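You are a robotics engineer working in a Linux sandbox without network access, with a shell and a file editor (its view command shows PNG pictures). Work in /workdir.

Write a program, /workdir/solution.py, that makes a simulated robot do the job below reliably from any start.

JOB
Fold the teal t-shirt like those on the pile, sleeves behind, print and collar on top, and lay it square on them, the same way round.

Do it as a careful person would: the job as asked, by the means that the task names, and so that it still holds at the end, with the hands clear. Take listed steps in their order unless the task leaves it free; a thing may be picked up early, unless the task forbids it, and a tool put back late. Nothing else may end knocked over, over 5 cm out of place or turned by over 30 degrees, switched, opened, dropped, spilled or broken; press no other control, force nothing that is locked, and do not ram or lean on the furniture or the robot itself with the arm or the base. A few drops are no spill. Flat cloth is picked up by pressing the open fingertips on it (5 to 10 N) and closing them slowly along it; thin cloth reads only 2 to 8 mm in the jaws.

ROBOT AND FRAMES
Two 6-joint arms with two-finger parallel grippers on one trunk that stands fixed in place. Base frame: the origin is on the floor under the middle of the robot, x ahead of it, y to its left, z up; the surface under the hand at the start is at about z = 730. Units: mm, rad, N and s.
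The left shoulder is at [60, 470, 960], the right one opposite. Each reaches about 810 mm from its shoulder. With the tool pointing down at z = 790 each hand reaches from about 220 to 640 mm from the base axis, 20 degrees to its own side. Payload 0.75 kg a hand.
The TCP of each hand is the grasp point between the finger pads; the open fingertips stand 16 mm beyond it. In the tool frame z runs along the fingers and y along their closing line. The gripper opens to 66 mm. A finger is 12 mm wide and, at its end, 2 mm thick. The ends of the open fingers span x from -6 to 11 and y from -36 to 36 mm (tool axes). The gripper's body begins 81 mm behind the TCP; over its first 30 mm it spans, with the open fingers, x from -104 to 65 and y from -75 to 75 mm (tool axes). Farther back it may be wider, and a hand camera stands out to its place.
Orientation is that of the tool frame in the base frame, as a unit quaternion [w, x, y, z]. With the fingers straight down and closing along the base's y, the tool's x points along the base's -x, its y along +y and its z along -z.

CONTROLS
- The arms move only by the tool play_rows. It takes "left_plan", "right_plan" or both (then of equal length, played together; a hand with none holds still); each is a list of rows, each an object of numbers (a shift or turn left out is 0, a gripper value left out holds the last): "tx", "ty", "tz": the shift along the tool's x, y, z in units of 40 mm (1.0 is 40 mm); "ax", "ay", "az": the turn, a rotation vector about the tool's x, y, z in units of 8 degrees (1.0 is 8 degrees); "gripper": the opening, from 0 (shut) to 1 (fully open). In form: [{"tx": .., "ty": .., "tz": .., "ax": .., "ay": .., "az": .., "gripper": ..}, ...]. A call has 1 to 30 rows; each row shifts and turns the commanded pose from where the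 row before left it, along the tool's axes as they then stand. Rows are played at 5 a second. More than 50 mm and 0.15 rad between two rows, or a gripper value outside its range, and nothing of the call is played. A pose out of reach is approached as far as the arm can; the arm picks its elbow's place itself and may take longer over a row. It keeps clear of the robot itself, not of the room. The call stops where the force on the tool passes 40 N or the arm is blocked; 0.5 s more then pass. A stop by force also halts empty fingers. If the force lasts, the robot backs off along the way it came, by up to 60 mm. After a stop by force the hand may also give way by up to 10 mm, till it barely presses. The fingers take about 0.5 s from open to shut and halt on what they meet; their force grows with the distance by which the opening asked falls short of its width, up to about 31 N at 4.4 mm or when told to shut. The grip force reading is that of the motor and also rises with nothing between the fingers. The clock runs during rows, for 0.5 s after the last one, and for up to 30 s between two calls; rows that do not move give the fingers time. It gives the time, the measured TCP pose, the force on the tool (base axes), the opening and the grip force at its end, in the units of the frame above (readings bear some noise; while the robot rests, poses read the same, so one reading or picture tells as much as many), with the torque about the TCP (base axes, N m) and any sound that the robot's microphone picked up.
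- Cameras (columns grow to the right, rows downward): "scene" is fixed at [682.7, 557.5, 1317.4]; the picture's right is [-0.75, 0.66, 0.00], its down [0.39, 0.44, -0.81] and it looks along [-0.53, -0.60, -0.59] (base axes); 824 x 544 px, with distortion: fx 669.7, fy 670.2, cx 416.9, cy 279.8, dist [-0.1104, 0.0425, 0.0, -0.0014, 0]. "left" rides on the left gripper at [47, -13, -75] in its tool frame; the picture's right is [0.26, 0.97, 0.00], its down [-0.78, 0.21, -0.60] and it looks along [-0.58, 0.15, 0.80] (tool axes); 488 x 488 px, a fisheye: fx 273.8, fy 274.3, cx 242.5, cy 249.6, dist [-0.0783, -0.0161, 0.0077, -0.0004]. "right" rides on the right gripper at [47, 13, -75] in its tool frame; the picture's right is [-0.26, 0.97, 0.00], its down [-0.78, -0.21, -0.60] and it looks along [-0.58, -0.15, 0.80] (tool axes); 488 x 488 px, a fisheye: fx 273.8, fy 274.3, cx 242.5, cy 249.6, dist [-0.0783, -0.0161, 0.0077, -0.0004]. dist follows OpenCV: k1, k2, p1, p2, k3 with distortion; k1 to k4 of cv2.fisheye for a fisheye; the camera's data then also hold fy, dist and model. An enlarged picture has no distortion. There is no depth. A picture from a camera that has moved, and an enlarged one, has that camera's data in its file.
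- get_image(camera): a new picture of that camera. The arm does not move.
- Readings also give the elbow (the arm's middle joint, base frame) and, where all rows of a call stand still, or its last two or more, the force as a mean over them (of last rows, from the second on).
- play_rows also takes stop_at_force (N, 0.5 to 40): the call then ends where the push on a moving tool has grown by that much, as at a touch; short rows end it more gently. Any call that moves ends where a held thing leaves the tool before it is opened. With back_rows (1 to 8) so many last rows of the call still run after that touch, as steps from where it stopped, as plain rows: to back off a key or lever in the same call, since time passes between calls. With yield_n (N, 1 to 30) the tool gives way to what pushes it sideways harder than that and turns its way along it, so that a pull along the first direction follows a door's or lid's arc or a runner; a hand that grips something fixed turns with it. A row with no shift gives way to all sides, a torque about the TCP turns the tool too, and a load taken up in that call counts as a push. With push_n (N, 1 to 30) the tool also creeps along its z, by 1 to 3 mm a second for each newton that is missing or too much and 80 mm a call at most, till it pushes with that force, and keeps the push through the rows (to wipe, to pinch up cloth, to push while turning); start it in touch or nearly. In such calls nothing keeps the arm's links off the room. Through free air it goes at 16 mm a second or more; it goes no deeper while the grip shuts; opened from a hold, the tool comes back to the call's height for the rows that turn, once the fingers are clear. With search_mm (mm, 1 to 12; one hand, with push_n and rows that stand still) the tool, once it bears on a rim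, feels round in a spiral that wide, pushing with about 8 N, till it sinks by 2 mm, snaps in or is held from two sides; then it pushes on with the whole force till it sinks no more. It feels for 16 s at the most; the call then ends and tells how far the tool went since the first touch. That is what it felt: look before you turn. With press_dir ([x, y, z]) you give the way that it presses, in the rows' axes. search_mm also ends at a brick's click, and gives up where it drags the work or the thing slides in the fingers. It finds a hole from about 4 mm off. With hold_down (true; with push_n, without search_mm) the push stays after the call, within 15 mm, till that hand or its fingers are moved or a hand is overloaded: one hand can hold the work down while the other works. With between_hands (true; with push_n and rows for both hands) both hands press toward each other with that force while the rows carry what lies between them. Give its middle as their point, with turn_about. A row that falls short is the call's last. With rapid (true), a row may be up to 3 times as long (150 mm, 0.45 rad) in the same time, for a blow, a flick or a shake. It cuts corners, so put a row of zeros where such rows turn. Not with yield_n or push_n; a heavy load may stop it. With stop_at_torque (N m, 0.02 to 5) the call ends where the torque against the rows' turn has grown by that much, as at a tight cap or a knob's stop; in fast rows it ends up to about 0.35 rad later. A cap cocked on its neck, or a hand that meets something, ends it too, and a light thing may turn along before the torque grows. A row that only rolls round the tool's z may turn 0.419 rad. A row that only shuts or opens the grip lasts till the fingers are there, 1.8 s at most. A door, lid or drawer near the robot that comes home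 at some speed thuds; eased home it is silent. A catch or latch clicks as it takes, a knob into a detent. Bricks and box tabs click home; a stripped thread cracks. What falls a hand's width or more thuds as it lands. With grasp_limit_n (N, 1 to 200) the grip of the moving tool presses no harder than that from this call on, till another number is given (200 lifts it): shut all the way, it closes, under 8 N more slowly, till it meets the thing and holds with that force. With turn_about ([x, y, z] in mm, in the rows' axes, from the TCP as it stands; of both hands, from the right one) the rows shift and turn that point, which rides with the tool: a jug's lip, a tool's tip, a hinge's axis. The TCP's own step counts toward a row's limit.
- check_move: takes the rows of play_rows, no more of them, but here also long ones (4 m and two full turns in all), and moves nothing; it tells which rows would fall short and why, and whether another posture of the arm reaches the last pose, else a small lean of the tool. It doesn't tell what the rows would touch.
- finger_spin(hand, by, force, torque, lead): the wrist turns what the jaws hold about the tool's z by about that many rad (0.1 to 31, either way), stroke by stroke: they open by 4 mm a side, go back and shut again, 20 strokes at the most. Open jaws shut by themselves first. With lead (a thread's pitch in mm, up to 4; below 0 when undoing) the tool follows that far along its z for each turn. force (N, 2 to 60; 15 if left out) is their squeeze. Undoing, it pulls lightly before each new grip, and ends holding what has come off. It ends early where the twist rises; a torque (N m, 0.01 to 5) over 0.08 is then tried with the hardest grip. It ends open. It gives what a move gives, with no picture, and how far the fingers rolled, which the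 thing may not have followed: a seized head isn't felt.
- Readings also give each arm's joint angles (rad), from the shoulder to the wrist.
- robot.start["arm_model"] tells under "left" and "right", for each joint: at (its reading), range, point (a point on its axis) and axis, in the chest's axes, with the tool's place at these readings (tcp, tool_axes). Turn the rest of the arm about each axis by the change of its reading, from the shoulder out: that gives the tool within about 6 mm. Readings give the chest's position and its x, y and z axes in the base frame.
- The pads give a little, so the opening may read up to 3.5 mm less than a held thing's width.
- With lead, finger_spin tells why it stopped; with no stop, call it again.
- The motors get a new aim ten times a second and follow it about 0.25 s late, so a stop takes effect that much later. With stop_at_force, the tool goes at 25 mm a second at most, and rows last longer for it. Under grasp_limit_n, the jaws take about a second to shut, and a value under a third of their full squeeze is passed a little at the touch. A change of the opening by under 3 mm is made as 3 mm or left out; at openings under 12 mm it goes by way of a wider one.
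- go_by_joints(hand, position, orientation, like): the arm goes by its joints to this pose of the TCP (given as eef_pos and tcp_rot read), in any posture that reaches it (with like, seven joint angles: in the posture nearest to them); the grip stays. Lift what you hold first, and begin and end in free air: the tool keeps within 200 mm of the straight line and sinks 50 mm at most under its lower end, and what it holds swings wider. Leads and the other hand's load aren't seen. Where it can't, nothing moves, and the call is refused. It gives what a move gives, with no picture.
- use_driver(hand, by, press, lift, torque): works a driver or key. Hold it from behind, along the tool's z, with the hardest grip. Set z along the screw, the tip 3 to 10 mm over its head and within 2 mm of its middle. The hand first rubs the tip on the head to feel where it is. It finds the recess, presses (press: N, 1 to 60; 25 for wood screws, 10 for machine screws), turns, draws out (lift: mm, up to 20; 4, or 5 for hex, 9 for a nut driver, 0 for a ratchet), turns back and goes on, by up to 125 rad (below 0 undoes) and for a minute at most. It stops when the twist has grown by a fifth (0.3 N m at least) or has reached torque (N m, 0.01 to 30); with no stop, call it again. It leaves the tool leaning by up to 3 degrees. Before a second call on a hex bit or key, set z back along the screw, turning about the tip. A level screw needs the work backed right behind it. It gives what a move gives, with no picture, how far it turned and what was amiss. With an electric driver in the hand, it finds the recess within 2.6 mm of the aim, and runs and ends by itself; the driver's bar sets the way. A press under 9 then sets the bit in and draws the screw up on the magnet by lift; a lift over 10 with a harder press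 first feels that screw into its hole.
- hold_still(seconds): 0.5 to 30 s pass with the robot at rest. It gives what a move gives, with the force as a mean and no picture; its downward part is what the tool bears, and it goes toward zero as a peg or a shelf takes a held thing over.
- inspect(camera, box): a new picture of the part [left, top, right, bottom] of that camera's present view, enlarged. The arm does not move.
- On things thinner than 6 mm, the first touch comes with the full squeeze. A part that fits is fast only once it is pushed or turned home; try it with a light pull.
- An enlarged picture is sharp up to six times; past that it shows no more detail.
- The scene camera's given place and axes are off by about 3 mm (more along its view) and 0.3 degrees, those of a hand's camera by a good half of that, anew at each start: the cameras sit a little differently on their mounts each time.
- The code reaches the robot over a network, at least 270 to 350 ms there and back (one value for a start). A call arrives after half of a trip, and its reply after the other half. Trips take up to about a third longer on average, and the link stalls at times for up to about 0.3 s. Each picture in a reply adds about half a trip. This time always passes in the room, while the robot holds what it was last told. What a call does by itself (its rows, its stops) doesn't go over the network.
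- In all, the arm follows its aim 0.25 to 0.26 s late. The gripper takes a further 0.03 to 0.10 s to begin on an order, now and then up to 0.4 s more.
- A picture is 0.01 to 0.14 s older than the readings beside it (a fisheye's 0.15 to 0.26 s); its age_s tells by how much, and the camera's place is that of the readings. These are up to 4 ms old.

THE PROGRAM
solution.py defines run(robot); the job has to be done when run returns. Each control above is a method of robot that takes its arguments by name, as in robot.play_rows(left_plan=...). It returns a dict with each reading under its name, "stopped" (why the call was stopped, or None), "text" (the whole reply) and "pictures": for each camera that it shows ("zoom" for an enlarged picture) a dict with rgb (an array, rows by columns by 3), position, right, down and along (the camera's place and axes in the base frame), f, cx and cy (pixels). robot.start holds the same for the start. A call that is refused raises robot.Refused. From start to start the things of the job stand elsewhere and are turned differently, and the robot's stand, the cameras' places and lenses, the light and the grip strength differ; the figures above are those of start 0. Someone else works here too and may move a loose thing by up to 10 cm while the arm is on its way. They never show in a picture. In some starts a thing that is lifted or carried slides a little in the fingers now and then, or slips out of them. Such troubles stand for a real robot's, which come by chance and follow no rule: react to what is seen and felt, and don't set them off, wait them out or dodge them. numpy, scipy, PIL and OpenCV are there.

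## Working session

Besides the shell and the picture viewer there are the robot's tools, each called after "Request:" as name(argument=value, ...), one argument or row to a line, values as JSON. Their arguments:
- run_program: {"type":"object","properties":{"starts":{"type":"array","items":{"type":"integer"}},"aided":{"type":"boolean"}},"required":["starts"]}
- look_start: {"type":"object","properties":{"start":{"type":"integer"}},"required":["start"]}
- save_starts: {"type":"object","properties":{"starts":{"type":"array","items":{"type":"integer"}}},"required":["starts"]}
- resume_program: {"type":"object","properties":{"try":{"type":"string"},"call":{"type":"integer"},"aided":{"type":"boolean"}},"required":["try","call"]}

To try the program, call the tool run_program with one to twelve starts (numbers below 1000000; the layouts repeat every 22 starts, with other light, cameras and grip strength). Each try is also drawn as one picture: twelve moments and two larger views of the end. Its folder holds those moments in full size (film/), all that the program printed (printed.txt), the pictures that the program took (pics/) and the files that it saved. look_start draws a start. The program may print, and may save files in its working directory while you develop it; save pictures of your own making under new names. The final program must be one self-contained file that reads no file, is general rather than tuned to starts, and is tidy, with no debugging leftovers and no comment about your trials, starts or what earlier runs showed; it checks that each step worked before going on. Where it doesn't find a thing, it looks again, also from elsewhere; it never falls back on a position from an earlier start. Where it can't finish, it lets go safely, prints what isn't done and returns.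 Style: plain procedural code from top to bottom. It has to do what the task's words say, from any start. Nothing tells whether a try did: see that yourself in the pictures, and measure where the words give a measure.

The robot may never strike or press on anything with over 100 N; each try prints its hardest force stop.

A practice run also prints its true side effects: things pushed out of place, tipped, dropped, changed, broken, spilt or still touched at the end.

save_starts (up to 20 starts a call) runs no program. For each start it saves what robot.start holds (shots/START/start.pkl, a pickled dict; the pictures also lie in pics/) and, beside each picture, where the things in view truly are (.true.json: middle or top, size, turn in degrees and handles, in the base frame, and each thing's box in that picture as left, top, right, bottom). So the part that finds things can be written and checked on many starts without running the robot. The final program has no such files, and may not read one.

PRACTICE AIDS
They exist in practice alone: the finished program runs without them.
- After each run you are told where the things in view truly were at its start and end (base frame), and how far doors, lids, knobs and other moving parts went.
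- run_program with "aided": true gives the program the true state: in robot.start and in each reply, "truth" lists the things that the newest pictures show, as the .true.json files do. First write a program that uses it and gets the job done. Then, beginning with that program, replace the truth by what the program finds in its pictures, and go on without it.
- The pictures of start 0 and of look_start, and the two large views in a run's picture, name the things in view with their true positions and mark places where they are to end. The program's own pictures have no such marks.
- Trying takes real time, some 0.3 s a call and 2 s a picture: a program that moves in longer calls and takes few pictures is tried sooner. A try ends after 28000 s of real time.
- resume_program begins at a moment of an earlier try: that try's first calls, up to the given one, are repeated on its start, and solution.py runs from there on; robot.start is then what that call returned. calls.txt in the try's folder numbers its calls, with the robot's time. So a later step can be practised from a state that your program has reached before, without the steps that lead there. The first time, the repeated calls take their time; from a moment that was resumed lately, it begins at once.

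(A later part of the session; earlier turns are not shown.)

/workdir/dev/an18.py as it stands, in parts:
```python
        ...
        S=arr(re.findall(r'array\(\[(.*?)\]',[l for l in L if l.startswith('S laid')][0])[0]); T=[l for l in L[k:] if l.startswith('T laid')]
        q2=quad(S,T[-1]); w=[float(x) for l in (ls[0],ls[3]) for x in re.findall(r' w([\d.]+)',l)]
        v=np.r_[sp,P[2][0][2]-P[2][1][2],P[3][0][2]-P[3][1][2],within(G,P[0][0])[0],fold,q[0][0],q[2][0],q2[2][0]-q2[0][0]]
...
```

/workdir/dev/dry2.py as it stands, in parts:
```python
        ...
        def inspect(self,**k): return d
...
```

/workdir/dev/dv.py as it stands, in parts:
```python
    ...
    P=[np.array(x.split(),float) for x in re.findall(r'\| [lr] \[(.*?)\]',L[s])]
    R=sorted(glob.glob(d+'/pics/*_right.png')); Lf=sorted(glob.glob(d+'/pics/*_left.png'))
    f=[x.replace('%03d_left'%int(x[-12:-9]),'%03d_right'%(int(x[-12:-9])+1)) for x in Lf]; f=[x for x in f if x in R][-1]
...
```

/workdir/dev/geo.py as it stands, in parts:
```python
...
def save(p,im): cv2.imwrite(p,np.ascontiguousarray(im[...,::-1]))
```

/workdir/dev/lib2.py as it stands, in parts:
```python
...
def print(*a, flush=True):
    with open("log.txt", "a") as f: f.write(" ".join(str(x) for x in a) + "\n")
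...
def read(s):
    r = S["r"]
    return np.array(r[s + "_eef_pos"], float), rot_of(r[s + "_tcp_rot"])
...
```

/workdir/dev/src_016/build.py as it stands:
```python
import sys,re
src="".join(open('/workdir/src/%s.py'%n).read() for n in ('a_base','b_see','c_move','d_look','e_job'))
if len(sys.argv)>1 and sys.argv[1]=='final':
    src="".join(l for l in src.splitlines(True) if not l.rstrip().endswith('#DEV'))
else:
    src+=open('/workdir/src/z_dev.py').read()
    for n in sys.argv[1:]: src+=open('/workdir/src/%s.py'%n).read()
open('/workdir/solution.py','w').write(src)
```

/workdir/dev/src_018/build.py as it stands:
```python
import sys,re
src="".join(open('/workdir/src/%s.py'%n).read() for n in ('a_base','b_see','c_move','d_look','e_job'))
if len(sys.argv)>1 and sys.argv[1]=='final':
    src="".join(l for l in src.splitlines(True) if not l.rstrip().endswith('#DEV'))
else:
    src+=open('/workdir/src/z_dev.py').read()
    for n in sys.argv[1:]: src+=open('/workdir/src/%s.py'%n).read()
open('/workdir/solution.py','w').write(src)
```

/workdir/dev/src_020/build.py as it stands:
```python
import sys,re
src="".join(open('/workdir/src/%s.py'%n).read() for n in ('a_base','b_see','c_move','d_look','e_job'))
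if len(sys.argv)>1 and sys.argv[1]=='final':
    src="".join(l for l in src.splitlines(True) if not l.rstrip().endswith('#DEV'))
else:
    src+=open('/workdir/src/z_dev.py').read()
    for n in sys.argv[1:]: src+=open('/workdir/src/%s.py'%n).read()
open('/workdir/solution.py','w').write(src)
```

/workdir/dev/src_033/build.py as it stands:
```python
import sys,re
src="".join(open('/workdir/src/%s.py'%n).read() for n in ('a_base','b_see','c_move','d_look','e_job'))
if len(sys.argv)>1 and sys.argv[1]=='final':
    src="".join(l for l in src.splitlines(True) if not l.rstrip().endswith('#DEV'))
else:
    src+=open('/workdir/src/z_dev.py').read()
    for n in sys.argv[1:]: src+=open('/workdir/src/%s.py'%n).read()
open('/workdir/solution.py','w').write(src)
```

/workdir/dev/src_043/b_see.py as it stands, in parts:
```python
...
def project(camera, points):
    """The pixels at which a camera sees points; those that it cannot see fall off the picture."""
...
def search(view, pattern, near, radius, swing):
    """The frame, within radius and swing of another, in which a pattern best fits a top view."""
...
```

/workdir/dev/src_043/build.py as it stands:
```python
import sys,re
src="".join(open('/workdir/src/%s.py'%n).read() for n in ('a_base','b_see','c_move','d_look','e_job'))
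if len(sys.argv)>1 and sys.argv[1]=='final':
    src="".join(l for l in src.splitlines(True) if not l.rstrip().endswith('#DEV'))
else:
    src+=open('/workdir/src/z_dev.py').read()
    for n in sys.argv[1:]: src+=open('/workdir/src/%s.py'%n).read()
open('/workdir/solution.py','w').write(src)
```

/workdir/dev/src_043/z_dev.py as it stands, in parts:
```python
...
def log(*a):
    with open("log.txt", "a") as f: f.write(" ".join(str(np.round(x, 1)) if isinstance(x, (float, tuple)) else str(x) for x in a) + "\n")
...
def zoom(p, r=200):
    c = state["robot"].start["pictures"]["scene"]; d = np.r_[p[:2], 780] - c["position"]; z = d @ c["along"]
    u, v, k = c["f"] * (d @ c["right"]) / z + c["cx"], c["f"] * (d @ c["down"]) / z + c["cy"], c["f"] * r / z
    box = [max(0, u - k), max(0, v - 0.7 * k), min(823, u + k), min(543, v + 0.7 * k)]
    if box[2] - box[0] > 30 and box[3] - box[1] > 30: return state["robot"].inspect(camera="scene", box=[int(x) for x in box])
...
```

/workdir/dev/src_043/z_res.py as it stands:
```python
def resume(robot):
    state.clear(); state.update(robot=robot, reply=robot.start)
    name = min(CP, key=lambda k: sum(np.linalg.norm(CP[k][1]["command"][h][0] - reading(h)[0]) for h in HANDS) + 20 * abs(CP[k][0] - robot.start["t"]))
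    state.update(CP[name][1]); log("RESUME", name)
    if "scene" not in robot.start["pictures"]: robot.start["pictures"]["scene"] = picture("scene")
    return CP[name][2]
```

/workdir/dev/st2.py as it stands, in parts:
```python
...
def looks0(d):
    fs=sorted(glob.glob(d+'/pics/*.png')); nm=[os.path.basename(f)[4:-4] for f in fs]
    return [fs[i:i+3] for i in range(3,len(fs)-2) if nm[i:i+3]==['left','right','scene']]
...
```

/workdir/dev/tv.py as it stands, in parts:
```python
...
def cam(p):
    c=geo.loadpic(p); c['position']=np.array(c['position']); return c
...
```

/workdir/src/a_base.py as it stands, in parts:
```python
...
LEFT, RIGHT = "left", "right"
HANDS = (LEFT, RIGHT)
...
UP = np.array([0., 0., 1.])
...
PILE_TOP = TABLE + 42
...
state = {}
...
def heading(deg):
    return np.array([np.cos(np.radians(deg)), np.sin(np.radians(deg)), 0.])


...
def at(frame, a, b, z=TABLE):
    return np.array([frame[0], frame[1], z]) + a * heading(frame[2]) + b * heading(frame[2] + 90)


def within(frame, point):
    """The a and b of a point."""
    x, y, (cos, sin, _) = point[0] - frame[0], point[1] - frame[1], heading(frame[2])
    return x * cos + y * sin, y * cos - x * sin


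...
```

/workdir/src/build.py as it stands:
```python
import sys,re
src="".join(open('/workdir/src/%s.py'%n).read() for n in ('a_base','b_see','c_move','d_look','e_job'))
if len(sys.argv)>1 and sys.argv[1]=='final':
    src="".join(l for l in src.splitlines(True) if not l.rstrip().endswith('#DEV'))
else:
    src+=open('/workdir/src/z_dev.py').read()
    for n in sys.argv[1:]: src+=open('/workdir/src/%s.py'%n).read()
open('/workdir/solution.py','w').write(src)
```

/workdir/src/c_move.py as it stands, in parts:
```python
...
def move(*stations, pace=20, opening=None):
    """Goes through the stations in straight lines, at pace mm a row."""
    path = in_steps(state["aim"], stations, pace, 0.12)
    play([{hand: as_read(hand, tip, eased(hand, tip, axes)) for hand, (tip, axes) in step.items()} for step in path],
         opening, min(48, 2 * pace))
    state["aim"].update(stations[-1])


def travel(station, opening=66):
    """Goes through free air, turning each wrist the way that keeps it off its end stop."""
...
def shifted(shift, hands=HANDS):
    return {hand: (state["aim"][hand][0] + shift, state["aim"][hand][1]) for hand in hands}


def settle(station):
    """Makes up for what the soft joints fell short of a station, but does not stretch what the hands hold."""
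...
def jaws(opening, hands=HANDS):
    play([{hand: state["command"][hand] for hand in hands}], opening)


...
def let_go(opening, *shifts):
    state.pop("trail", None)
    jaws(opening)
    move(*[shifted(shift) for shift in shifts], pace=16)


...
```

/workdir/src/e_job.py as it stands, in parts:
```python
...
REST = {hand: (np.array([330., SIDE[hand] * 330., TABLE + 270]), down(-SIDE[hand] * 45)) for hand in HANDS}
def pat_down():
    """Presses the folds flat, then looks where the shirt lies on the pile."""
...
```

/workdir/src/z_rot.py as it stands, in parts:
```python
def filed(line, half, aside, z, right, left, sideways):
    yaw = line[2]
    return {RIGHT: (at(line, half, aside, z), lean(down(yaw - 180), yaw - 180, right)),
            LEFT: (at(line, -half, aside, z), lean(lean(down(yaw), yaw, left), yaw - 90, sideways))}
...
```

Request:
resume_program(
  try="049_start284",
  call=112,
  aided=true,
)

```text
start 284: the program ran to its end; ended at 224 s after 40 calls; force stops 0; side effects: tee pile was pushed out of place; tee is still touched; picture: runs/052_start284/film.png
truly, at the start (base frame, mm): teal t-shirt middle [438.0, 57.0, 732.0], its own corners (two of the hem, then the upper outer ends) [[207.0, -111.0, 732.0], [206.0, 222.0, 732.0], [552.0, 310.0, 733.0], [553.0, -194.0, 733.0]], the middle of its top edge [641.0, 58.0, 732.0], 100% lying open; folded teal t-shirt middle [347.0, -303.0, 761.0], turned -74.0 degrees; folded teal t-shirt middle [360.0, -302.0, 740.0], turned -77.0 degrees
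truly, at the end (base frame, mm): teal t-shirt middle [351.0, -162.0, 787.0], its own corners (two of the hem, then the upper outer ends) [[460.0, -106.0, 773.0], [414.0, -164.0, 773.0], [380.0, -113.0, 773.0], [394.0, -200.0, 781.0]], the middle of its top edge [465.0, -167.0, 777.0], 25% lying open; folded teal t-shirt middle [367.0, -163.0, 761.0], turned -93.0 degrees; folded teal t-shirt middle [374.0, -184.0, 740.0], turned -93.0 degrees
```

```bash
cd /workdir; cat > dev/fm.py <<'E'
import cv2,glob,numpy as np,sys
d=glob.glob("/workdir/runs/%s_*"%sys.argv[1])[0]; ks=[int(x) for x in sys.argv[2].split(",")]
rows=[]
for c in "sl":
    ims=[]
    for k in ks:
        im=cv2.imread(d+"/f_%02d_%s.png"%(k,c))
        if c!="s": im=im[0:400,20:420]
        im=cv2.resize(im,(300,300),interpolation=cv2.INTER_AREA); cv2.putText(im,str(k),(5,15),0,0.5,(0,0,255),1); ims.append(im)
    rows.append(np.hstack(ims))
cv2.imwrite("/workdir/pics/r.png",np.vstack(rows))
E
python3 dev/fm.py 052 0,2,3,4,6,7
```

```text
(no output)
```

View /workdir/pics/r.png

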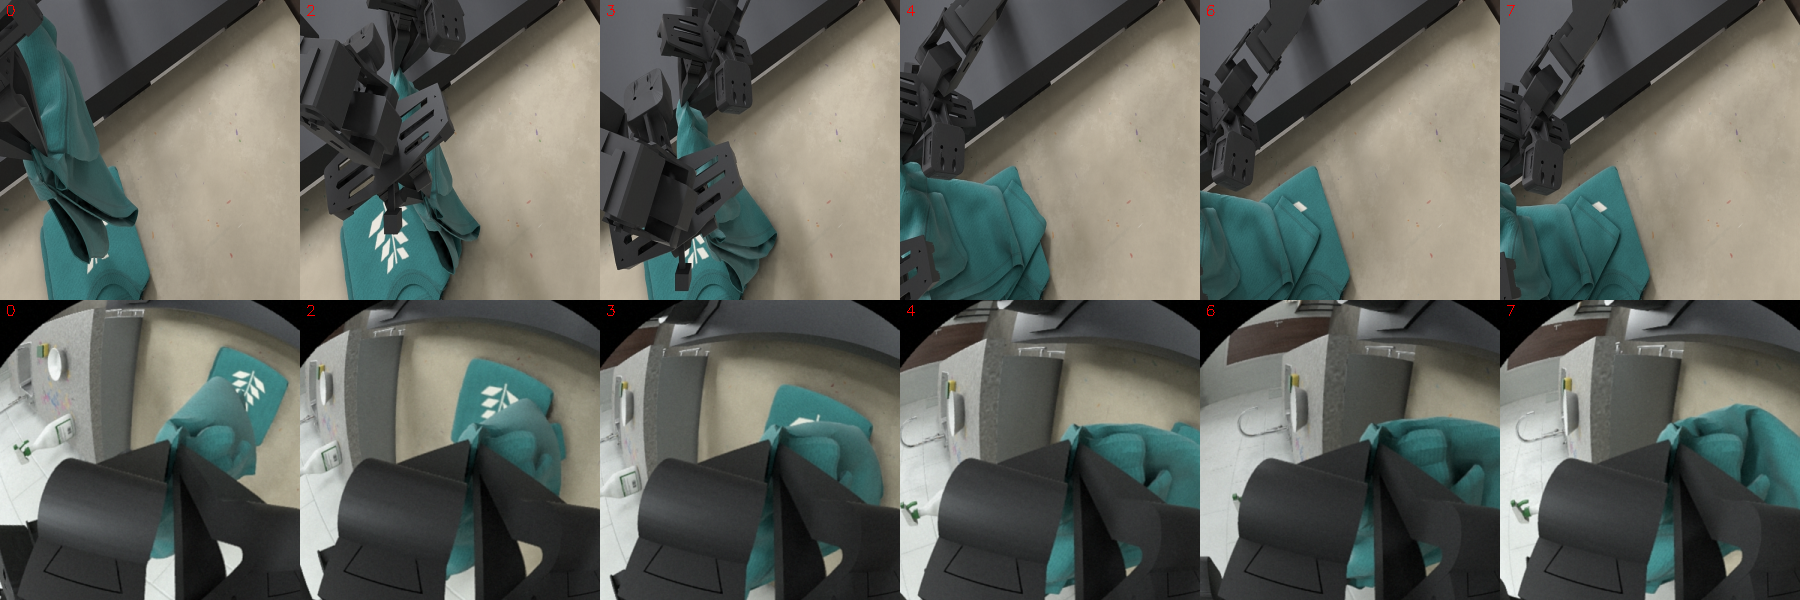

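```bash
cd /workdir; python3 - <<'E'
import cv2,numpy as np
d="/workdir/runs/052_start284/"
def L(k,c,box,s):
    im=cv2.imread(d+"f_%02d_%s.png"%(k,c)); im=im[box[1]:box[3],box[0]:box[2]]; im=cv2.resize(im,(s,s),interpolation=cv2.INTER_CUBIC); im=np.clip(255*(im/255.)**0.7,0,255).astype(np.uint8); cv2.putText(im,"%d%s"%(k,c),(5,15),0,0.5,(0,0,255),1); return im
print(cv2.imread(d+"f_00_s.png").shape)
cv2.imwrite("/workdir/pics/r.png",np.vstack([np.hstack([L(k,"l",(190,60,470,340),450) for k in (0,4,7)]),np.hstack([L(0,"r",(0,40,400,440),450),L(4,"r",(0,40,400,440),450),L(8,"l",(60,40,400,380),450)])]))
E
```

```text
(543, 824, 3)
```

View /workdir/pics/r.png

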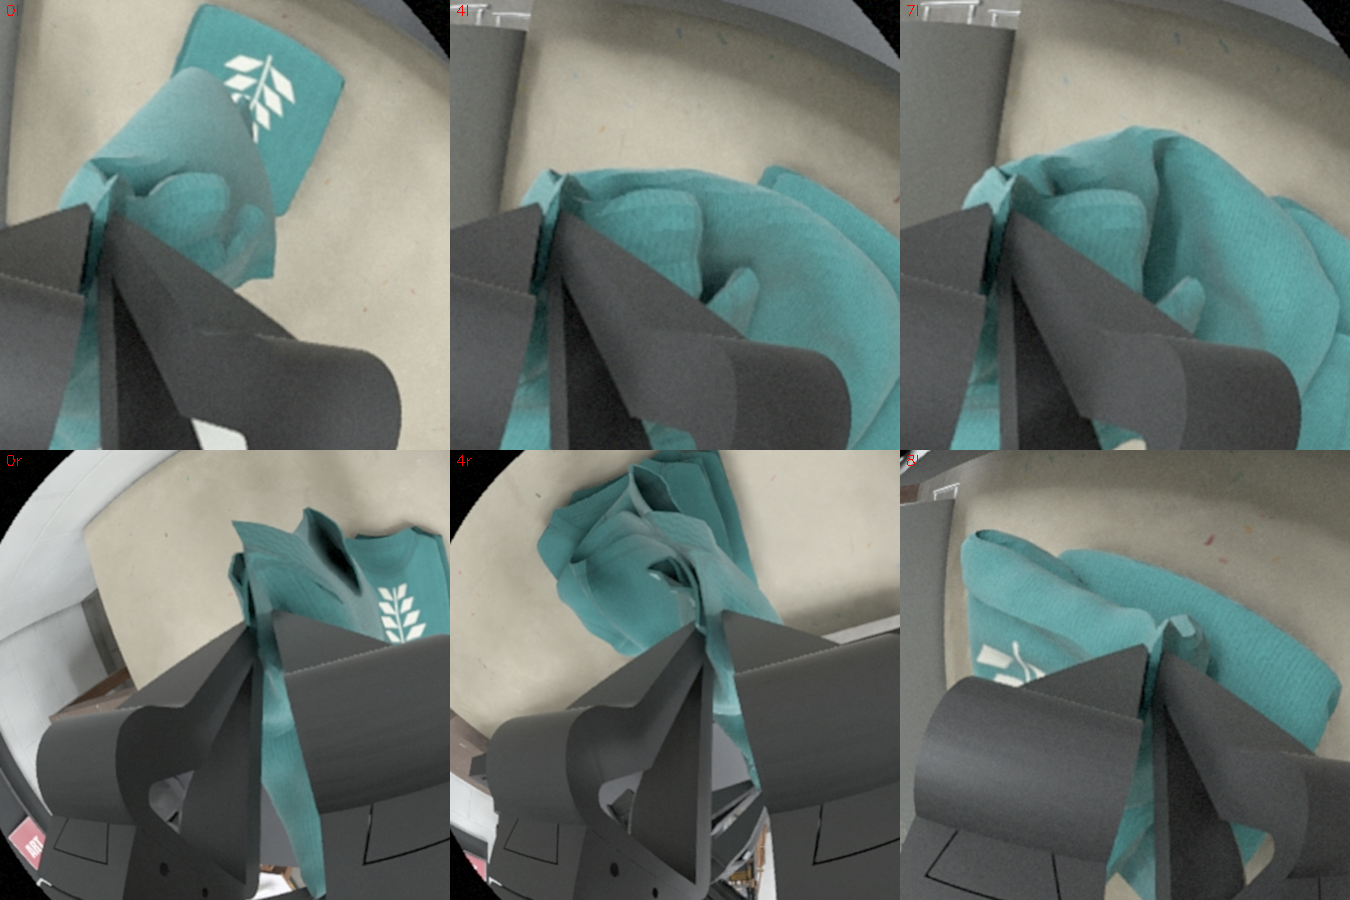

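```bash
cd /workdir; cat dev/hang.py | head -30; echo ------; cat dev/tw.py | head -30; echo -----; grep -h "^shut\|^hung\|^turned\|^T turned\|^T laid\|^laid\|^T half\|^fold\|^front" runs/046_start284/log.txt | cut -c1-330 | tail -12
```

```text
from st2 import *
import re
ims=[]
for d in sys.argv[1:]:
    L=open(d+'/log.txt').read(); t=float(re.search(r'CP lay ([\d.]+)',L).group(1))
    calls=[l.split() for l in open(d+'/calls.txt') if re.match(r'\d+ ',l)]
    n=int(min((c for c in calls if c[3]=='get_image'),key=lambda c:abs(float(c[1])-t))[0])
    f=sorted(glob.glob(d+'/pics/*_scene.png')); k=[int(c[0]) for c in calls if c[3]=='get_image']
    z=sorted(glob.glob(d+'/pics/*zoom.png'))[0]; f=[x for x in f if x<z][-3]; c=cam(f)
    P=[np.array(x.split(),float) for x in re.findall(r'\| [lr] \[(.*?)\]',re.search(r'^turned.*',L,re.M).group(0))]
    p=(P[0]+P[1])/2-[0,0,190]; u,v,ok=geo.project(c,p[None]); r=c['f']*230/np.linalg.norm(p-c['position'])
    M=np.array([[r/130,0,u[0]-r],[0,r/130,v[0]-r]]); im=cv2.warpAffine(c['rgb'],M,(260,260),flags=cv2.WARP_INVERSE_MAP|cv2.INTER_AREA)
    cv2.putText(im,d.split('start')[1],(3,14),0,0.5,(255,0,0),2); ims.append(im)
while len(ims)%6: ims.append(ims[0]*0)
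geo.save('/workdir/pics/m.png',np.vstack([np.hstack(ims[i:i+6]) for i in range(0,len(ims),6)]))
------
import sys,re,pickle,numpy as np,glob
G={}; exec(open('/workdir/src/a_base.py').read()+open('/workdir/src/c_move.py').read()+open('/workdir/src/e_job.py').read(),G); G['log']=lambda *a:None
globals().update({k:v for k,v in G.items() if not k.startswith('__')})
arr=lambda s:np.array(s.replace(',',' ').split(),float)
def angles(st):
    e=st[RIGHT][0]-st[LEFT][0]; e/=np.linalg.norm(e); o=[]
    for h in HANDS:
        A=eased(h,*st[h]); x,y,z=e@A; o+=[np.degrees(np.arcsin(z/np.hypot(x,z))),np.degrees(np.arcsin(y))*np.sign(-x), np.degrees(np.arccos(-A[2,2]))]
    return np.array(o)
f=lambda v:' '.join('%4.0f'%x for x in v)
print('inplane(+ = tips toward collar) twist lean, L then R: pickup | turned | drag end | laid ; errors')
for d in sys.argv[1:]:
    t,keep,(end,half)=pickle.load(open((glob.glob(d+'/cp_lay.pkl')+glob.glob(d+'/cp_multi.pkl'))[0],'rb')); state.update(keep)
    L=open(d+'/log.txt').read().splitlines(); k=[k for k,l in enumerate(L) if l.startswith('turned')][0]
    S=arr(re.search(r'\[(.*?)\]',[l for l in L[:k] if l.startswith('front')][-1]).group(1)); start=np.array([*at(S,-23,98)[:2],S[2]])
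    print(d[-12:].replace('start',''),' | '.join(f(angles(s)) for s in (in_file(start,80,0,TABLE+7,0),in_file(end,half,60,PILE_TOP+375,1),in_file(end,half,-107,PILE_TOP+210,1))),';',f(np.hstack([np.degrees(Rotation.from_matrix(state['error'][h][1]).as_rotvec()) for h in HANDS])))
-----
T half top 767.0 corners [[515, 333], [332, 333], [321, 12], [511, 7]] own [[321, 12, 732], [332, 333, 731], [371, 355, 752], [371, 11, 753]] neck [310.0, 169.0, 732.0] open 0.5
fold 39.0 cloth to y -28.0
front [409.2 167.9 180.4]
T half top 767.0 corners [[515, 333], [332, 333], [321, 12], [511, 7]] own [[321, 12, 732], [332, 333, 731], [371, 355, 752], [371, 11, 753]] neck [310.0, 169.0, 732.0] open 0.5
fold 38.0 cloth to y -106.0
shut t=179/971  | l [505  73 748] e[ 0 -1  4] F[-21  18   3] w6.0 g19 | r [344  66 737] e[4 3 0] F[ 8 22 -3] w5.8 g26
hung t=185/1022  | l [ 509   86 1095] e[  3  -5 -15] F[ 22 -19  12] w5.2 g33 | r [ 345   93 1094] e[  2   4 -16] F[ 4 12  1] w5.6 g25
turned t=194/1130  | l [ 276  -92 1148] e[-3  0  1] F[-4 14 -6] w4.0 g33 | r [ 440 -109 1148] e[ 1 -3  2] F[-8 -8 -9] w5.2 g24
T turned top 1167.0 corners [[443, -72], [271, -73], [283, -161], [492, -129]] own [[464, -108, 1139], [447, -83, 905], [395, -145, 838], [387, -86, 1025]] neck [474.0, -118.0, 1088.0] open 0.1
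laid t=207/1293  | l [278 -75 794] e[ -3   5 -23] F[-1  1 -8] w3.8 g32 | r [443 -93 796] e[3 1 7] F[-7 -7  4] w5.0 g23
T laid top 830.0 corners [[272, -69], [270, -245], [446, -256], [472, -101]] own [[465, -97, 783], [409, -163, 773], [359, -115, 773], [387, -188, 781]] neck [466.0, -167.0, 778.0] open 0.3
T laid top 813.0 corners [[272, -62], [262, -249], [440, -266], [462, -77]] own [[461, -99, 773], [408, -164, 773], [359, -116, 773], [386, -190, 781]] neck [461.0, -178.0, 773.0] open 0.3
```

```bash
cd /workdir; cat > dev/an20.py <<'E'
import sys,re,glob,pickle,numpy as np,ast
G={}; exec(open('/workdir/src/a_base.py').read(),G); within=G['within']
arr=lambda s:np.array(s.replace(',',' ').split(),float)
f=lambda v:' '.join('%4.0f'%x for x in v)
print('start  shut wL wR | turned wL wR | gripL a b, gripR a b (shirt frame) fold | hang: hemLow a b dz, sleeveLow a b dz, neck | laid hemLow a b | nearB a b farB a b')
for r in sys.argv[1:]:
  for d in sorted(glob.glob('/workdir/runs/%s_*'%r)):
    L=open(d+'/log.txt').read().splitlines()
    try: k=[k for k,l in enumerate(L) if l.startswith('turned')][0]
    except: continue
    S=arr(re.search(r'\[(.*?)\]',[l for l in L[:k] if l.startswith('front')][-1]).group(1))
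    fold=[l for l in L[:k] if l.startswith('fold')][-1].split()[1]
    sh=[l for l in L[:k] if l.startswith('shut')][-1]
    W=lambda l:[float(x) for x in re.findall(r' w([\d.]+)',l)]
    P=lambda l:[arr(x) for x in re.findall(r'\| [lr] \[(.*?)\]',l)]
    pile=arr(re.search(r'\[(.*?)\]',[l for l in L[:k] if l.startswith('pile')][-1]).group(1))
    def T(tag):
        l=[l for l in L if l.startswith('T '+tag)][0]; m=re.search(r'corners (\[\[.*?\]\]) own (\[\[.*?\]\]) neck (\[.*?\])',l); return [np.array(ast.literal_eval(x),float) for x in m.groups()]
    try: c,o,n=T('turned'); c2,o2,n2=T('laid')
    except: continue
    g=P(L[k]); mid=(g[0]+g[1])/2; e=g[1]-g[0]; F=np.array([*mid[:2],np.degrees(np.arctan2(e[1],e[0]))])
    ab=np.array([within(pile,q) for q in c2])
    print(d[-3:],W(sh),W(L[k]),'|',f(np.hstack([within(S,p) for p in P(sh)])),fold,'|',f([*within(F,o[1]),o[1][2]-mid[2],*within(F,o[2]),o[2][2]-mid[2],*within(F,n)]),'|',f(within(pile,o2[1])),'|',f(np.hstack([ab[np.argmax(ab@np.array(w))] for w in ((-1,-1),(1,-1))])))
E
python3 dev/an20.py 044 046
```

```text
start  shut wL wR | turned wL wR | gripL a b, gripR a b (shirt frame) fold | hang: hemLow a b dz, sleeveLow a b dz, neck | laid hemLow a b | nearB a b farB a b
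242 [5.7, 6.2] [5.2, 5.2] | -106  107   55  100 49.0 |   96   38 -231   59  -20 -321  119    2 |   66    1 | -105  -86  103  -85
243 [6.6, 8.5] [5.0, 5.5] | -108  107   51  101 51.0 |  108   42 -222   76  -22 -318  131  -19 |   62    6 | -109  -66   99  -82
244 [7.0, 5.8] [6.0, 5.2] | -108  105   52  102 50.0 |   89   34 -240   46  -30 -314  120   -6 |   57   13 | -118  -72   95  -82
245 [6.6, 6.4] [4.8, 5.9] | -104  106   56  100 47.0 |   95   48 -220   52  -24 -320  123  -14 |   62   -7 |  -88  -79   96  -81
246 [5.9, 5.5] [4.6, 4.8] | -105  106   57  100 47.0 |  126   17 -234   89  -19 -318  128  -10 |   78   17 |  -98  -79  117  -79
247 [7.8, 6.6] [3.5, 5.1] | -105  102   56   98 46.0 |  104   29 -229   57   -5 -321  120    6 |   67   -3 | -117  -74   96  -88
248 [6.6, 6.8] [5.3, 6.2] | -103  108   58  100 47.0 |   91   21 -244   45  -26 -320  125  -14 |   54    4 | -113  -81   94  -89
249 [6.4, 6.2] [4.8, 4.8] | -106  106   54  101 50.0 |   93   22 -242   46  -32 -322  123  -25 |   53   11 | -124  -73  100  -89
250 [6.4, 6.1] [5.1, 5.1] |  -97  105   63   99 39.0 |  117   15 -244   67  -23 -318  121  -21 |   65   26 | -116  -66  101  -75
251 [8.1, 5.5] [3.8, 4.9] | -101  105   60   99 43.0 |   92   45 -230   58  -24 -316  116    1 |   58    1 |  -99  -86  122  -41
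252 [5.3, 7.3] [4.5, 5.9] |  -98  105   64   99 39.0 |   83   30 -256   33  -33 -328  111   -8 |   51   31 | -116  -79   99  -79
263 [5.4, 6.2] [4.6, 4.9] | -108  107   52  102 51.0 |   81   56 -228   49  -34 -316  121   -3 |   45   25 | -122  -62  105  -81
267 [4.6, 5.8] [3.5, 5.5] |  -99   98   61   99 48.0 |  134   30 -208  100  -30 -300  130  -19 |   62   -1 |  -94  -78   99  -89
273 [6.4, 7.8] [6.0, 7.3] |  -95   96   60  103 46.0 |   80   48 -226   51  -20 -310  119   -2 |   47   -1 | -121  -77   89  -74
275 [6.1, 6.8] [4.8, 6.1] |  -92   94   67  102 37.0 |   91   34 -241   68  -14 -317  121  -13 |   50   24 | -104  -68   97  -81
276 [5.8, 5.5] [4.5, 5.0] |  -97   96   57  102 49.0 |  100   27 -230   51  -14 -308  124   -3 |   64  -14 |  -97  -78   92  -89
277 [5.9, 5.6] [5.2, 5.2] |  -91   96   67  101 36.0 |  105    9 -240   36  -34 -320  113  -20 |   68  -15 | -102 -102   83 -105
278 [7.9, 6.8] [6.6, 5.9] | -101   95   57  101 48.0 |   89   26 -249   41  -29 -323  127   -1 |   62   12 | -110  -76  107  -86
279 [5.5, 5.8] [5.2, 5.5] |  -90   96   65  104 39.0 |   99   35 -240   70  -32 -310  119  -21 |   51   20 | -111  -80  106  -83
280 [6.2, 5.7] [5.5, 5.3] |  -91   92   63  101 43.0 |  107   25 -233   67  -36 -311  125  -15 |   60   -8 |  -85  -93  122  -47
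281 [6.3, 8.0] [3.4, 4.6] |  -93   95   66  101 41.0 |  128   15 -222   85   -0 -308  117   -3 |   74    5 | -106  -74  102  -81
282 [5.8, 5.0] [3.6, 4.4] |  -90   97   67   98 35.0 |   90   16 -265   34  -44 -331  120  -11 |   55   31 | -112  -87  111  -81
283 [8.5, 5.8] [3.1, 5.5] |  -95   96   63  101 44.0 |  109   12 -238   54  -57 -312  123  -30 |   74    8 |  -80  -88  103  -88
284 [6.0, 5.8] [4.0, 5.2] |  -95   96   66  101 38.0 |   87   27 -243   41  -40 -310  117   -5 |   43   -1 |  -92  -89   84  -92
```

```bash
cd /workdir/src; cat > z_rot2.py <<'E'
RISE = [(150, 317, 317), (110, 220, 226), (70, 186, 198), (-80, 182, 194), (-116, 204, 210), (-116, 184, 186), (-103, 165, 167), (26, 64, 62), (73, 30, 22)]
OLD = np.array([0, 16, 35.])
def way_of(end, half, way, leans):
    return [{hand: filed(end, half, b, PILE_TOP + h, *(OLD + (leans - OLD) * min(k / 2, 1)))[hand] for hand, h in zip(HANDS, (hl, hr))} for k, (b, hl, hr) in enumerate(way)]
def view(name, target, eye, up):
    M = Rotation.from_matrix(np.array([[-0.26, 0.97, 0], [-0.78, -0.21, -0.6], [-0.58, -0.15, 0.8]])).as_matrix()
    z = target - eye; z /= np.linalg.norm(z); y = -(up - z * (up @ z)); y /= np.linalg.norm(y)
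    R = np.array([np.cross(y, z), y, z]).T @ M
    travel({RIGHT: (eye - R @ [47, 13, -91], R)}); jaws(66, [RIGHT])
    cv2.imwrite("v_%s.png" % name, state["robot"].inspect(camera="right", box=[110, 110, 380, 340])["pictures"]["zoom"]["rgb"][..., ::-1])
def views(tag):
    p = state["pile"]; X, Y = heading(p[2]), heading(p[2] + 90); c = at(p, -60, -30, 785)
    view(tag + "top", c, c + 230 * UP + 10 * X, -X)
    view(tag + "B", c, c - 200 * Y + 150 * UP, UP)
def run(robot):
    end, half = resume(robot); state.pop("trail", None)
    way = way_of(end, half, RISE, np.array([15, 0, 45])); move(*way, pace=16); settle(way[-1])
    out = heading(end[2] + 90)
    let_go(28, 18 * out + 25 * UP, 30 * out + 130 * UP)
    move({**shifted(np.array([0, 200, 40]), [LEFT]), **shifted(np.array([0, -100, 40]), [RIGHT])}, pace=40)
    travel({LEFT: REST[LEFT]})
    views("a"); zoom(state["pile"], 170)
    pat_down(); views("b")
E
python3 build.py z_cp z_res z_rot z_rot2
```

```text
(no output)
```

Request:
resume_program(
  try="049_start284",
  call=112,
  aided=true,
)

```text
start 284: the program ran to its end; ended at 300 s after 54 calls; force stops 0; side effects: tee pile was pushed out of place; picture: runs/053_start284/film.png
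truly, at the start (base frame, mm): teal t-shirt middle [438.0, 57.0, 732.0], its own corners (two of the hem, then the upper outer ends) [[207.0, -111.0, 732.0], [206.0, 222.0, 732.0], [552.0, 310.0, 733.0], [553.0, -194.0, 733.0]], the middle of its top edge [641.0, 58.0, 732.0], 100% lying open; folded teal t-shirt middle [347.0, -303.0, 761.0], turned -74.0 degrees; folded teal t-shirt middle [360.0, -302.0, 740.0], turned -77.0 degrees
truly, at the end (base frame, mm): teal t-shirt middle [349.0, -163.0, 783.0], its own corners (two of the hem, then the upper outer ends) [[458.0, -110.0, 774.0], [410.0, -163.0, 774.0], [379.0, -112.0, 773.0], [392.0, -201.0, 781.0]], the middle of its top edge [464.0, -177.0, 773.0], 28% lying open; folded teal t-shirt middle [367.0, -163.0, 761.0], turned -93.0 degrees; folded teal t-shirt middle [374.0, -184.0, 740.0], turned -93.0 degrees; mixing dish middle [372.0, -750.0, 928.0], turned 0.0 degrees
```

```bash
cd /workdir; python3 - <<'E'
import cv2,numpy as np,glob
d=sorted(glob.glob("/workdir/runs/053*"))[0]+"/"
def L(f):
    im=cv2.imread(f); im=cv2.resize(im,(520,440),interpolation=cv2.INTER_AREA); cv2.putText(im,f.split("/")[-1],(5,15),0,0.5,(0,0,255),1); return im
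z=sorted(glob.glob(d+"pics/*zoom.png")); print(z)
cv2.imwrite("/workdir/pics/r.png",np.vstack([np.hstack([L(d+"v_atop.png"),L(d+"v_aB.png"),L(z[2])]),np.hstack([L(d+"v_btop.png"),L(d+"v_bB.png"),L(z[4])])]))
E
```

```text
['/workdir/runs/053_start284/pics/151_zoom.png', '/workdir/runs/053_start284/pics/155_zoom.png', '/workdir/runs/053_start284/pics/156_zoom.png', '/workdir/runs/053_start284/pics/189_zoom.png', '/workdir/runs/053_start284/pics/192_zoom.png', '/workdir/runs/053_start284/pics/195_zoom.png', '/workdir/runs/053_start284/pics/198_zoom.png']
```

View /workdir/pics/r.png

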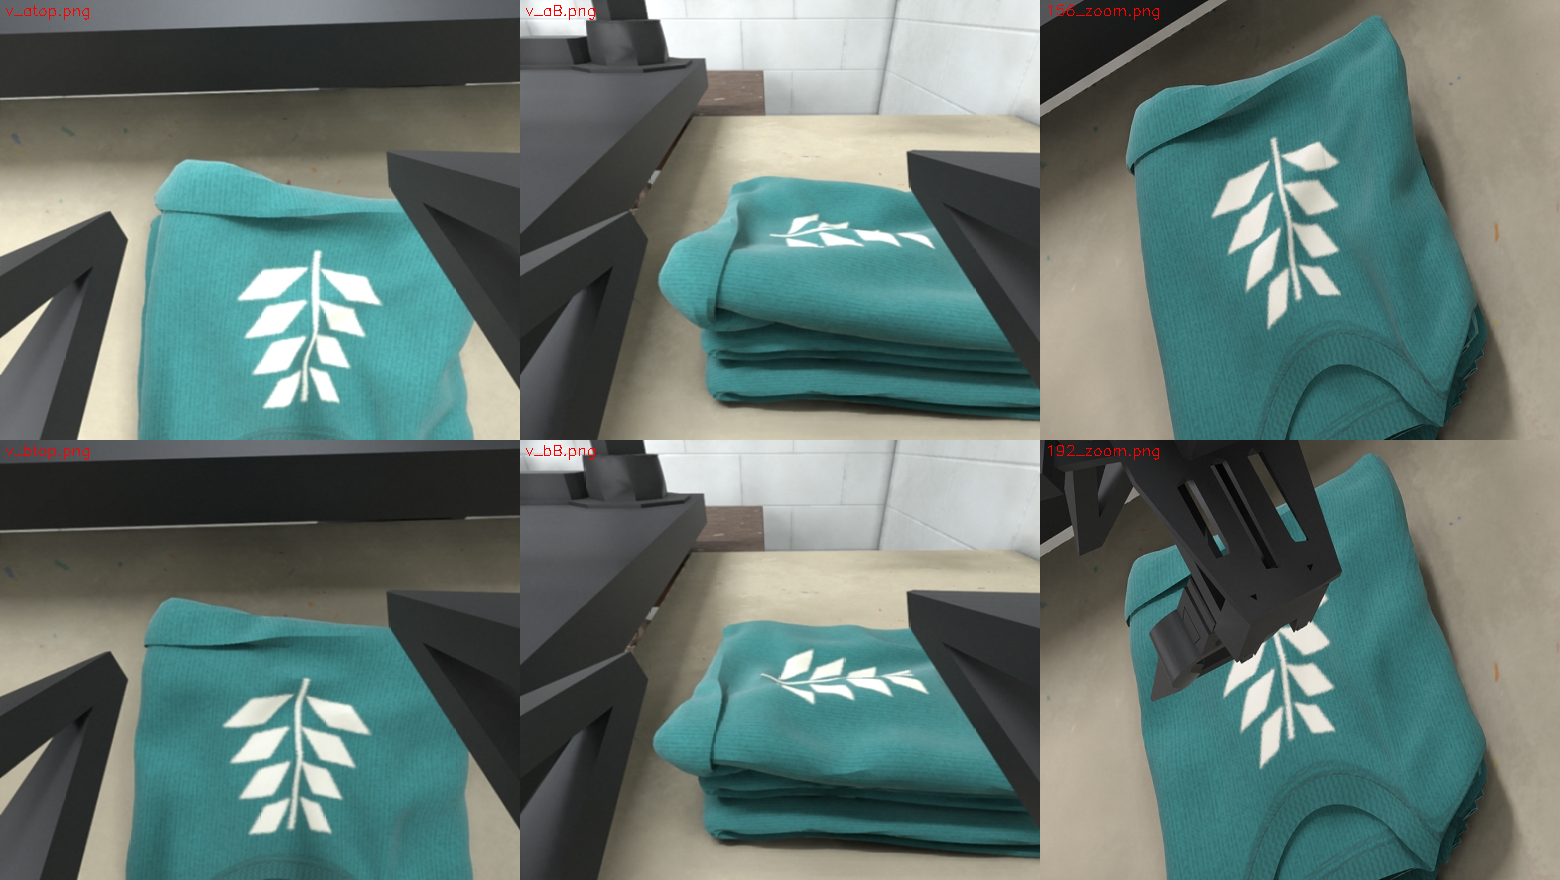

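```bash
cd /workdir; python3 - <<'E'
import cv2,numpy as np,glob
rows=[]
for r in ("049_start284","049_start276"):
    d="/workdir/runs/%s/"%r
    fs=sorted(glob.glob(d+"pics/*_left.png")); 
    l=[f for f in fs if int(f.split('/')[-1][:3])<120][-1]; n=int(l.split('/')[-1][:3])
    a=cv2.imread(l); b=cv2.imread(d+"pics/%03d_right.png"%(n+1)); c=cv2.imread(d+"pics/%03d_scene.png"%(n+2))
    rows.append(np.hstack([cv2.resize(a[20:330,60:430],(477,400)),cv2.resize(b[20:330,60:430],(477,400)),cv2.resize(c[200:520,230:700],(588,400))]))
cv2.imwrite("/workdir/pics/r.png",np.vstack(rows))
E
```

```text
(no output)
```

View /workdir/pics/r.png

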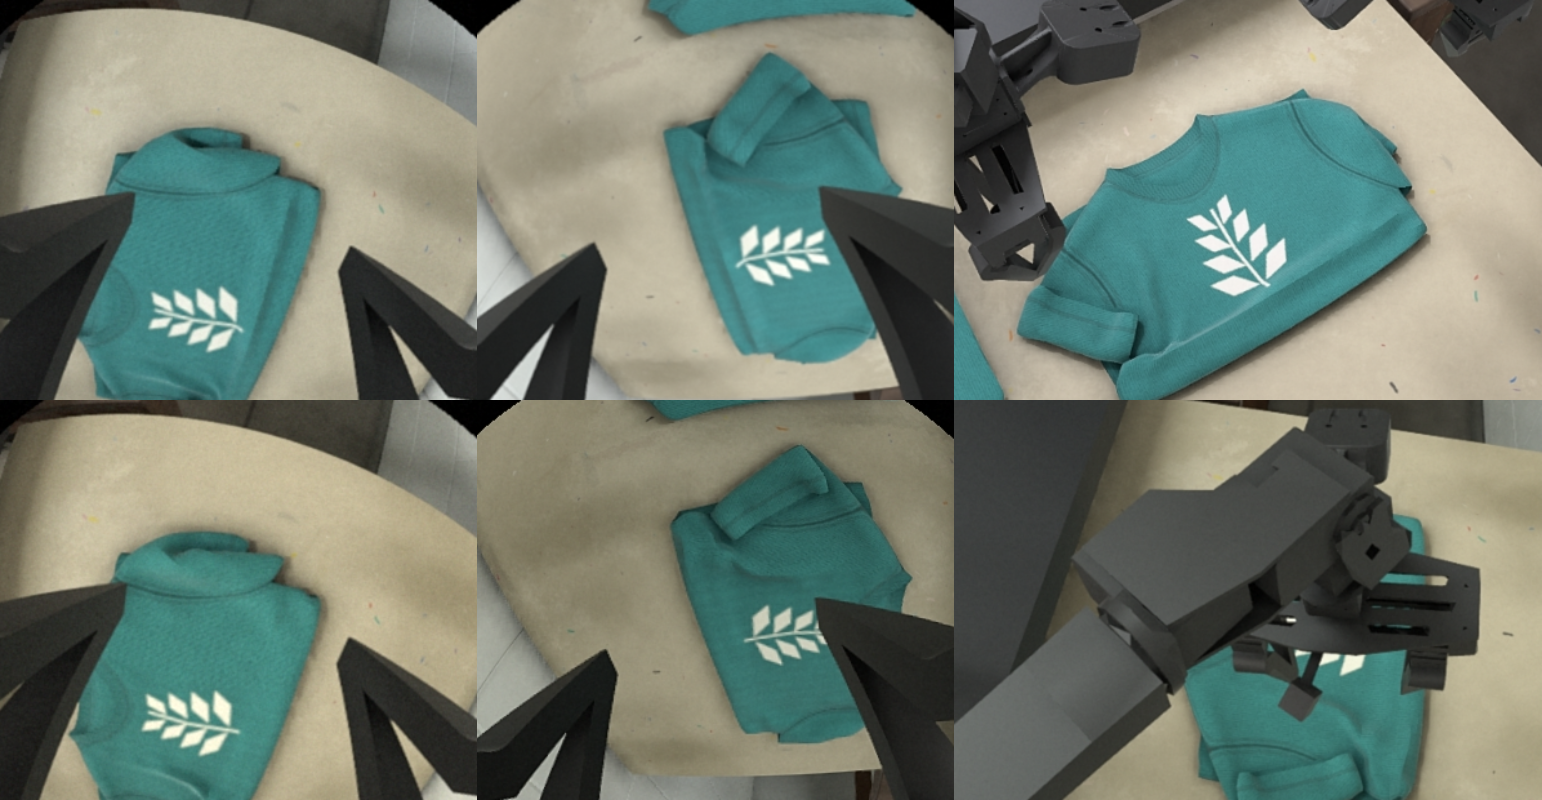

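```bash
cd /workdir; cat dev/st2.py | head -20; cat > dev/dbl.py <<'E'
from st2 import *
import re
arr=lambda s:np.array(s.replace(',',' ').split(),float)
ims=[]
for d in [d for r in sys.argv[1:] for d in sorted(glob.glob('/workdir/runs/%s*'%r))]:
    L=open(d+'/log.txt').read().splitlines()
    k=[k for k,l in enumerate(L) if l.startswith('T half')][0]
    S=arr(re.search(r'\[(.*?)\]',[l for l in L[:k] if l.startswith('front')][-1]).group(1))
    ls=sorted(glob.glob(d+'/pics/*_left.png')); 
    best=[]
    for l in ls[1:]:
        c=cam(l)
        if c['position'][2]>900: best.append(l)
    # the looks at the doubled shirt come after those at the flat and the turned one
    l=best[2] if len(best)>2 else best[-1]
    n=int(l.split('/')[-1][:3]); col=[]
    for f in (l,d+'/pics/%03d_right.png'%(n+1),d+'/pics/%03d_scene.png'%(n+2)):
        try: c=cam(f)
        except Exception as e: col.append(np.zeros((80,300,3),np.uint8)); continue
        a,b=np.meshgrid(np.linspace(-20,-130,80),np.linspace(190,-190,300),indexing='ij'); t=np.radians(S[2])
        P=np.stack([S[0]+a*np.cos(t)-b*np.sin(t),S[1]+a*np.sin(t)+b*np.cos(t),a*0+748],-1).reshape(-1,3)
        u,v,ok=geo.project(c,P); im=cv2.remap(c['rgb'],u.reshape(a.shape).astype('f4'),v.reshape(a.shape).astype('f4'),cv2.INTER_LINEAR)
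        g=im[...,1].astype(float); m=np.median(g[20:50,60:240]); col.append(np.repeat(np.clip(128+(g/m-1)*330,0,255)[...,None],3,2).astype(np.uint8))
    im=np.ascontiguousarray(np.vstack(col+[np.full((4,300,3),255,np.uint8)])); cv2.putText(im,d.split('start')[1],(3,14),0,0.5,(255,0,0),2); ims.append(im)
while len(ims)%6: ims.append(ims[0]*0)
geo.save('/workdir/pics/m.png',np.vstack([np.hstack(ims[i:i+6]) for i in range(0,len(ims),6)]))
E
cd dev; python3 dbl.py 044 046
```

```text
# stage montage: flipped, half, packet (hand camera, calibrated), zoom
from tv import *
def calib2(d):
    l=looks0(d)[0]; return calib(d,[os.path.basename(f)[:-4] for f in l])
def looks0(d):
    fs=sorted(glob.glob(d+'/pics/*.png')); nm=[os.path.basename(f)[4:-4] for f in fs]
    return [fs[i:i+3] for i in range(3,len(fs)-2) if nm[i:i+3]==['left','right','scene']]
if __name__=='__main__':
    rows=[]; H=int(os.environ.get('H',250))
    for d in sys.argv[1:]:
        C=calib2(d); L=looks0(d); r=[]
        def fit(im): return cv2.resize(im,None,fx=H/im.shape[0],fy=H/im.shape[0],interpolation=cv2.INTER_AREA)
        r.append(fit(geo.ortho(fix(L[-2][0],C),736,700,200,330,-220,1.5)))
        r.append(fit(geo.ortho(fix(L[-1][1],C),742,560,200,440,-100,1.2)))
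        z=sorted(glob.glob(d+'/pics/*zoom.png')); fs=sorted(glob.glob(d+'/pics/*_right.png'))
        if z:
            f=[f for f in fs if f<z[0]][-1]; c=fix(f,C); x,y=c['position'][:2]
            r.append(fit(geo.ortho(c,795,x+200,x-140,y+170,y-130,1))); r.append(fit(cv2.imread(z[0])[...,::-1]))
        im=np.hstack(r).copy(); cv2.putText(im,os.path.basename(d),(5,18),0,0.55,(255,0,0),2); rows.append(im)
    w=max(r.shape[1] for r in rows)
```

View /workdir/pics/m.png

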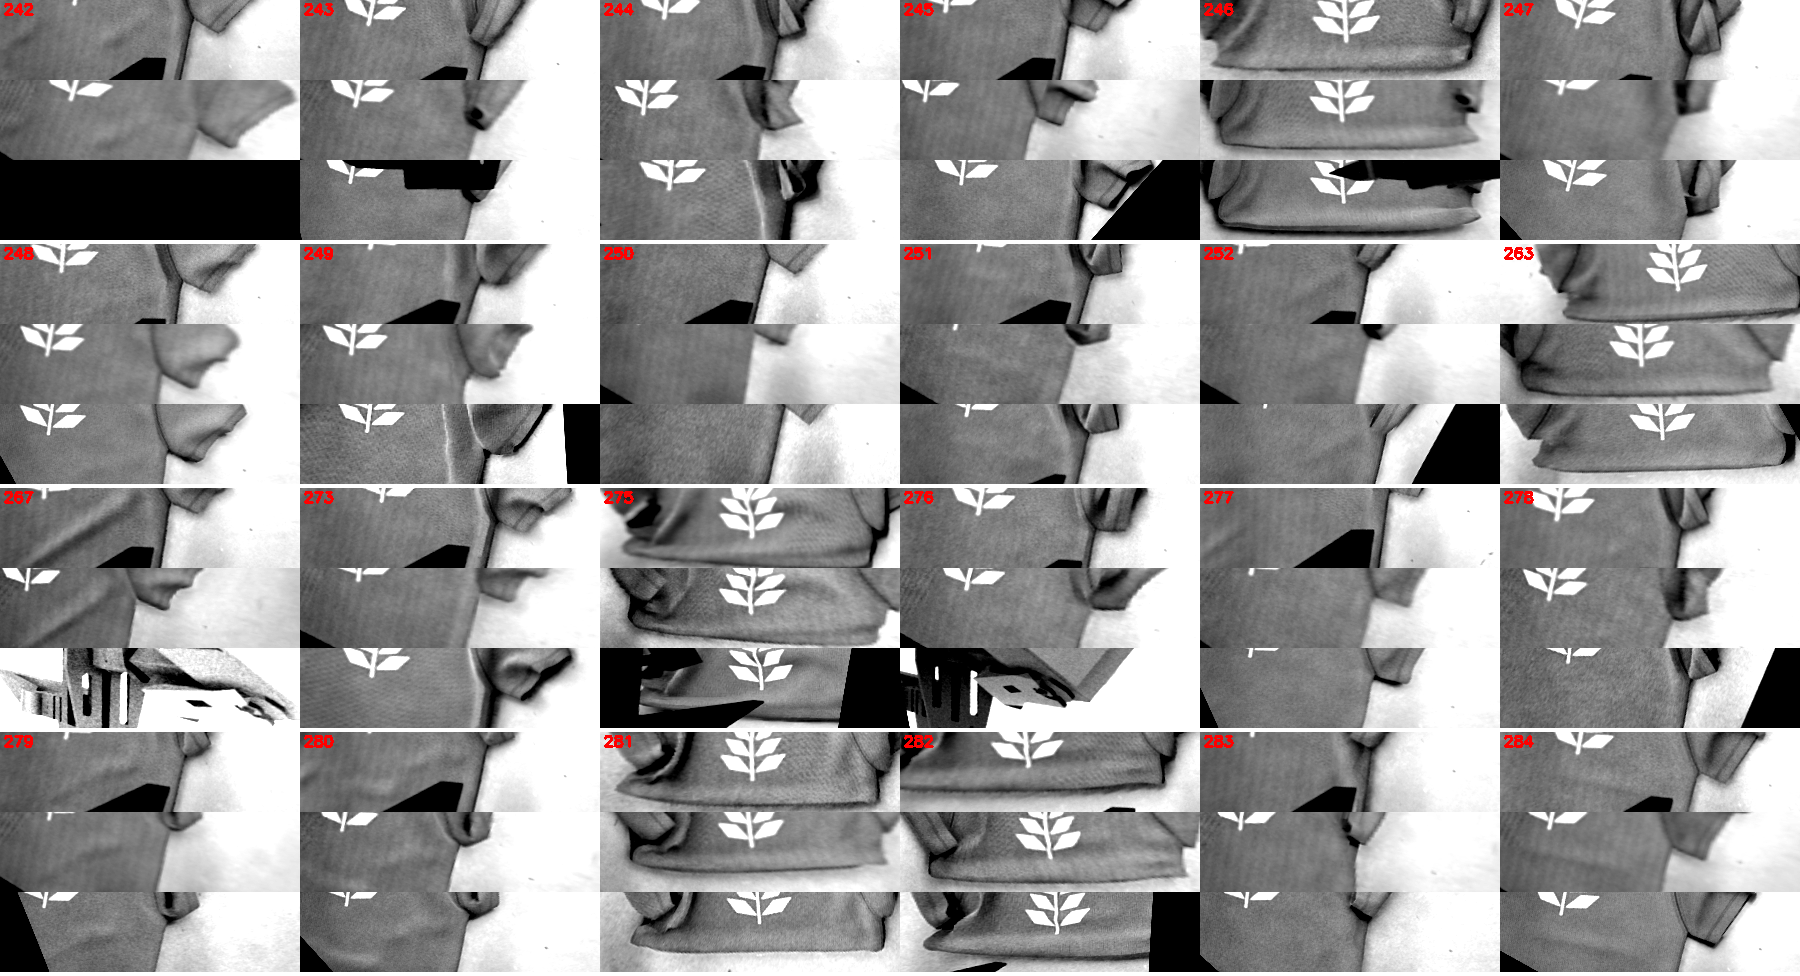

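```bash
cd /workdir/dev; python3 - <<'E'
s=open('dbl.py').read()
s=s.replace("if l.startswith('T half')][0]","if l.startswith('turned')][0]").replace("l=best[2] if len(best)>2 else best[-1]","l=looks0(d)[-1][0]")
s=s.replace("for f in (l,d+'/pics/%03d_right.png'%(n+1),d+'/pics/%03d_scene.png'%(n+2)):","for f in (l,d+'/pics/%03d_right.png'%(n+1)):")
open('dbl.py','w').write(s)
E
python3 dbl.py 044 046
```

```text
(no output)
```

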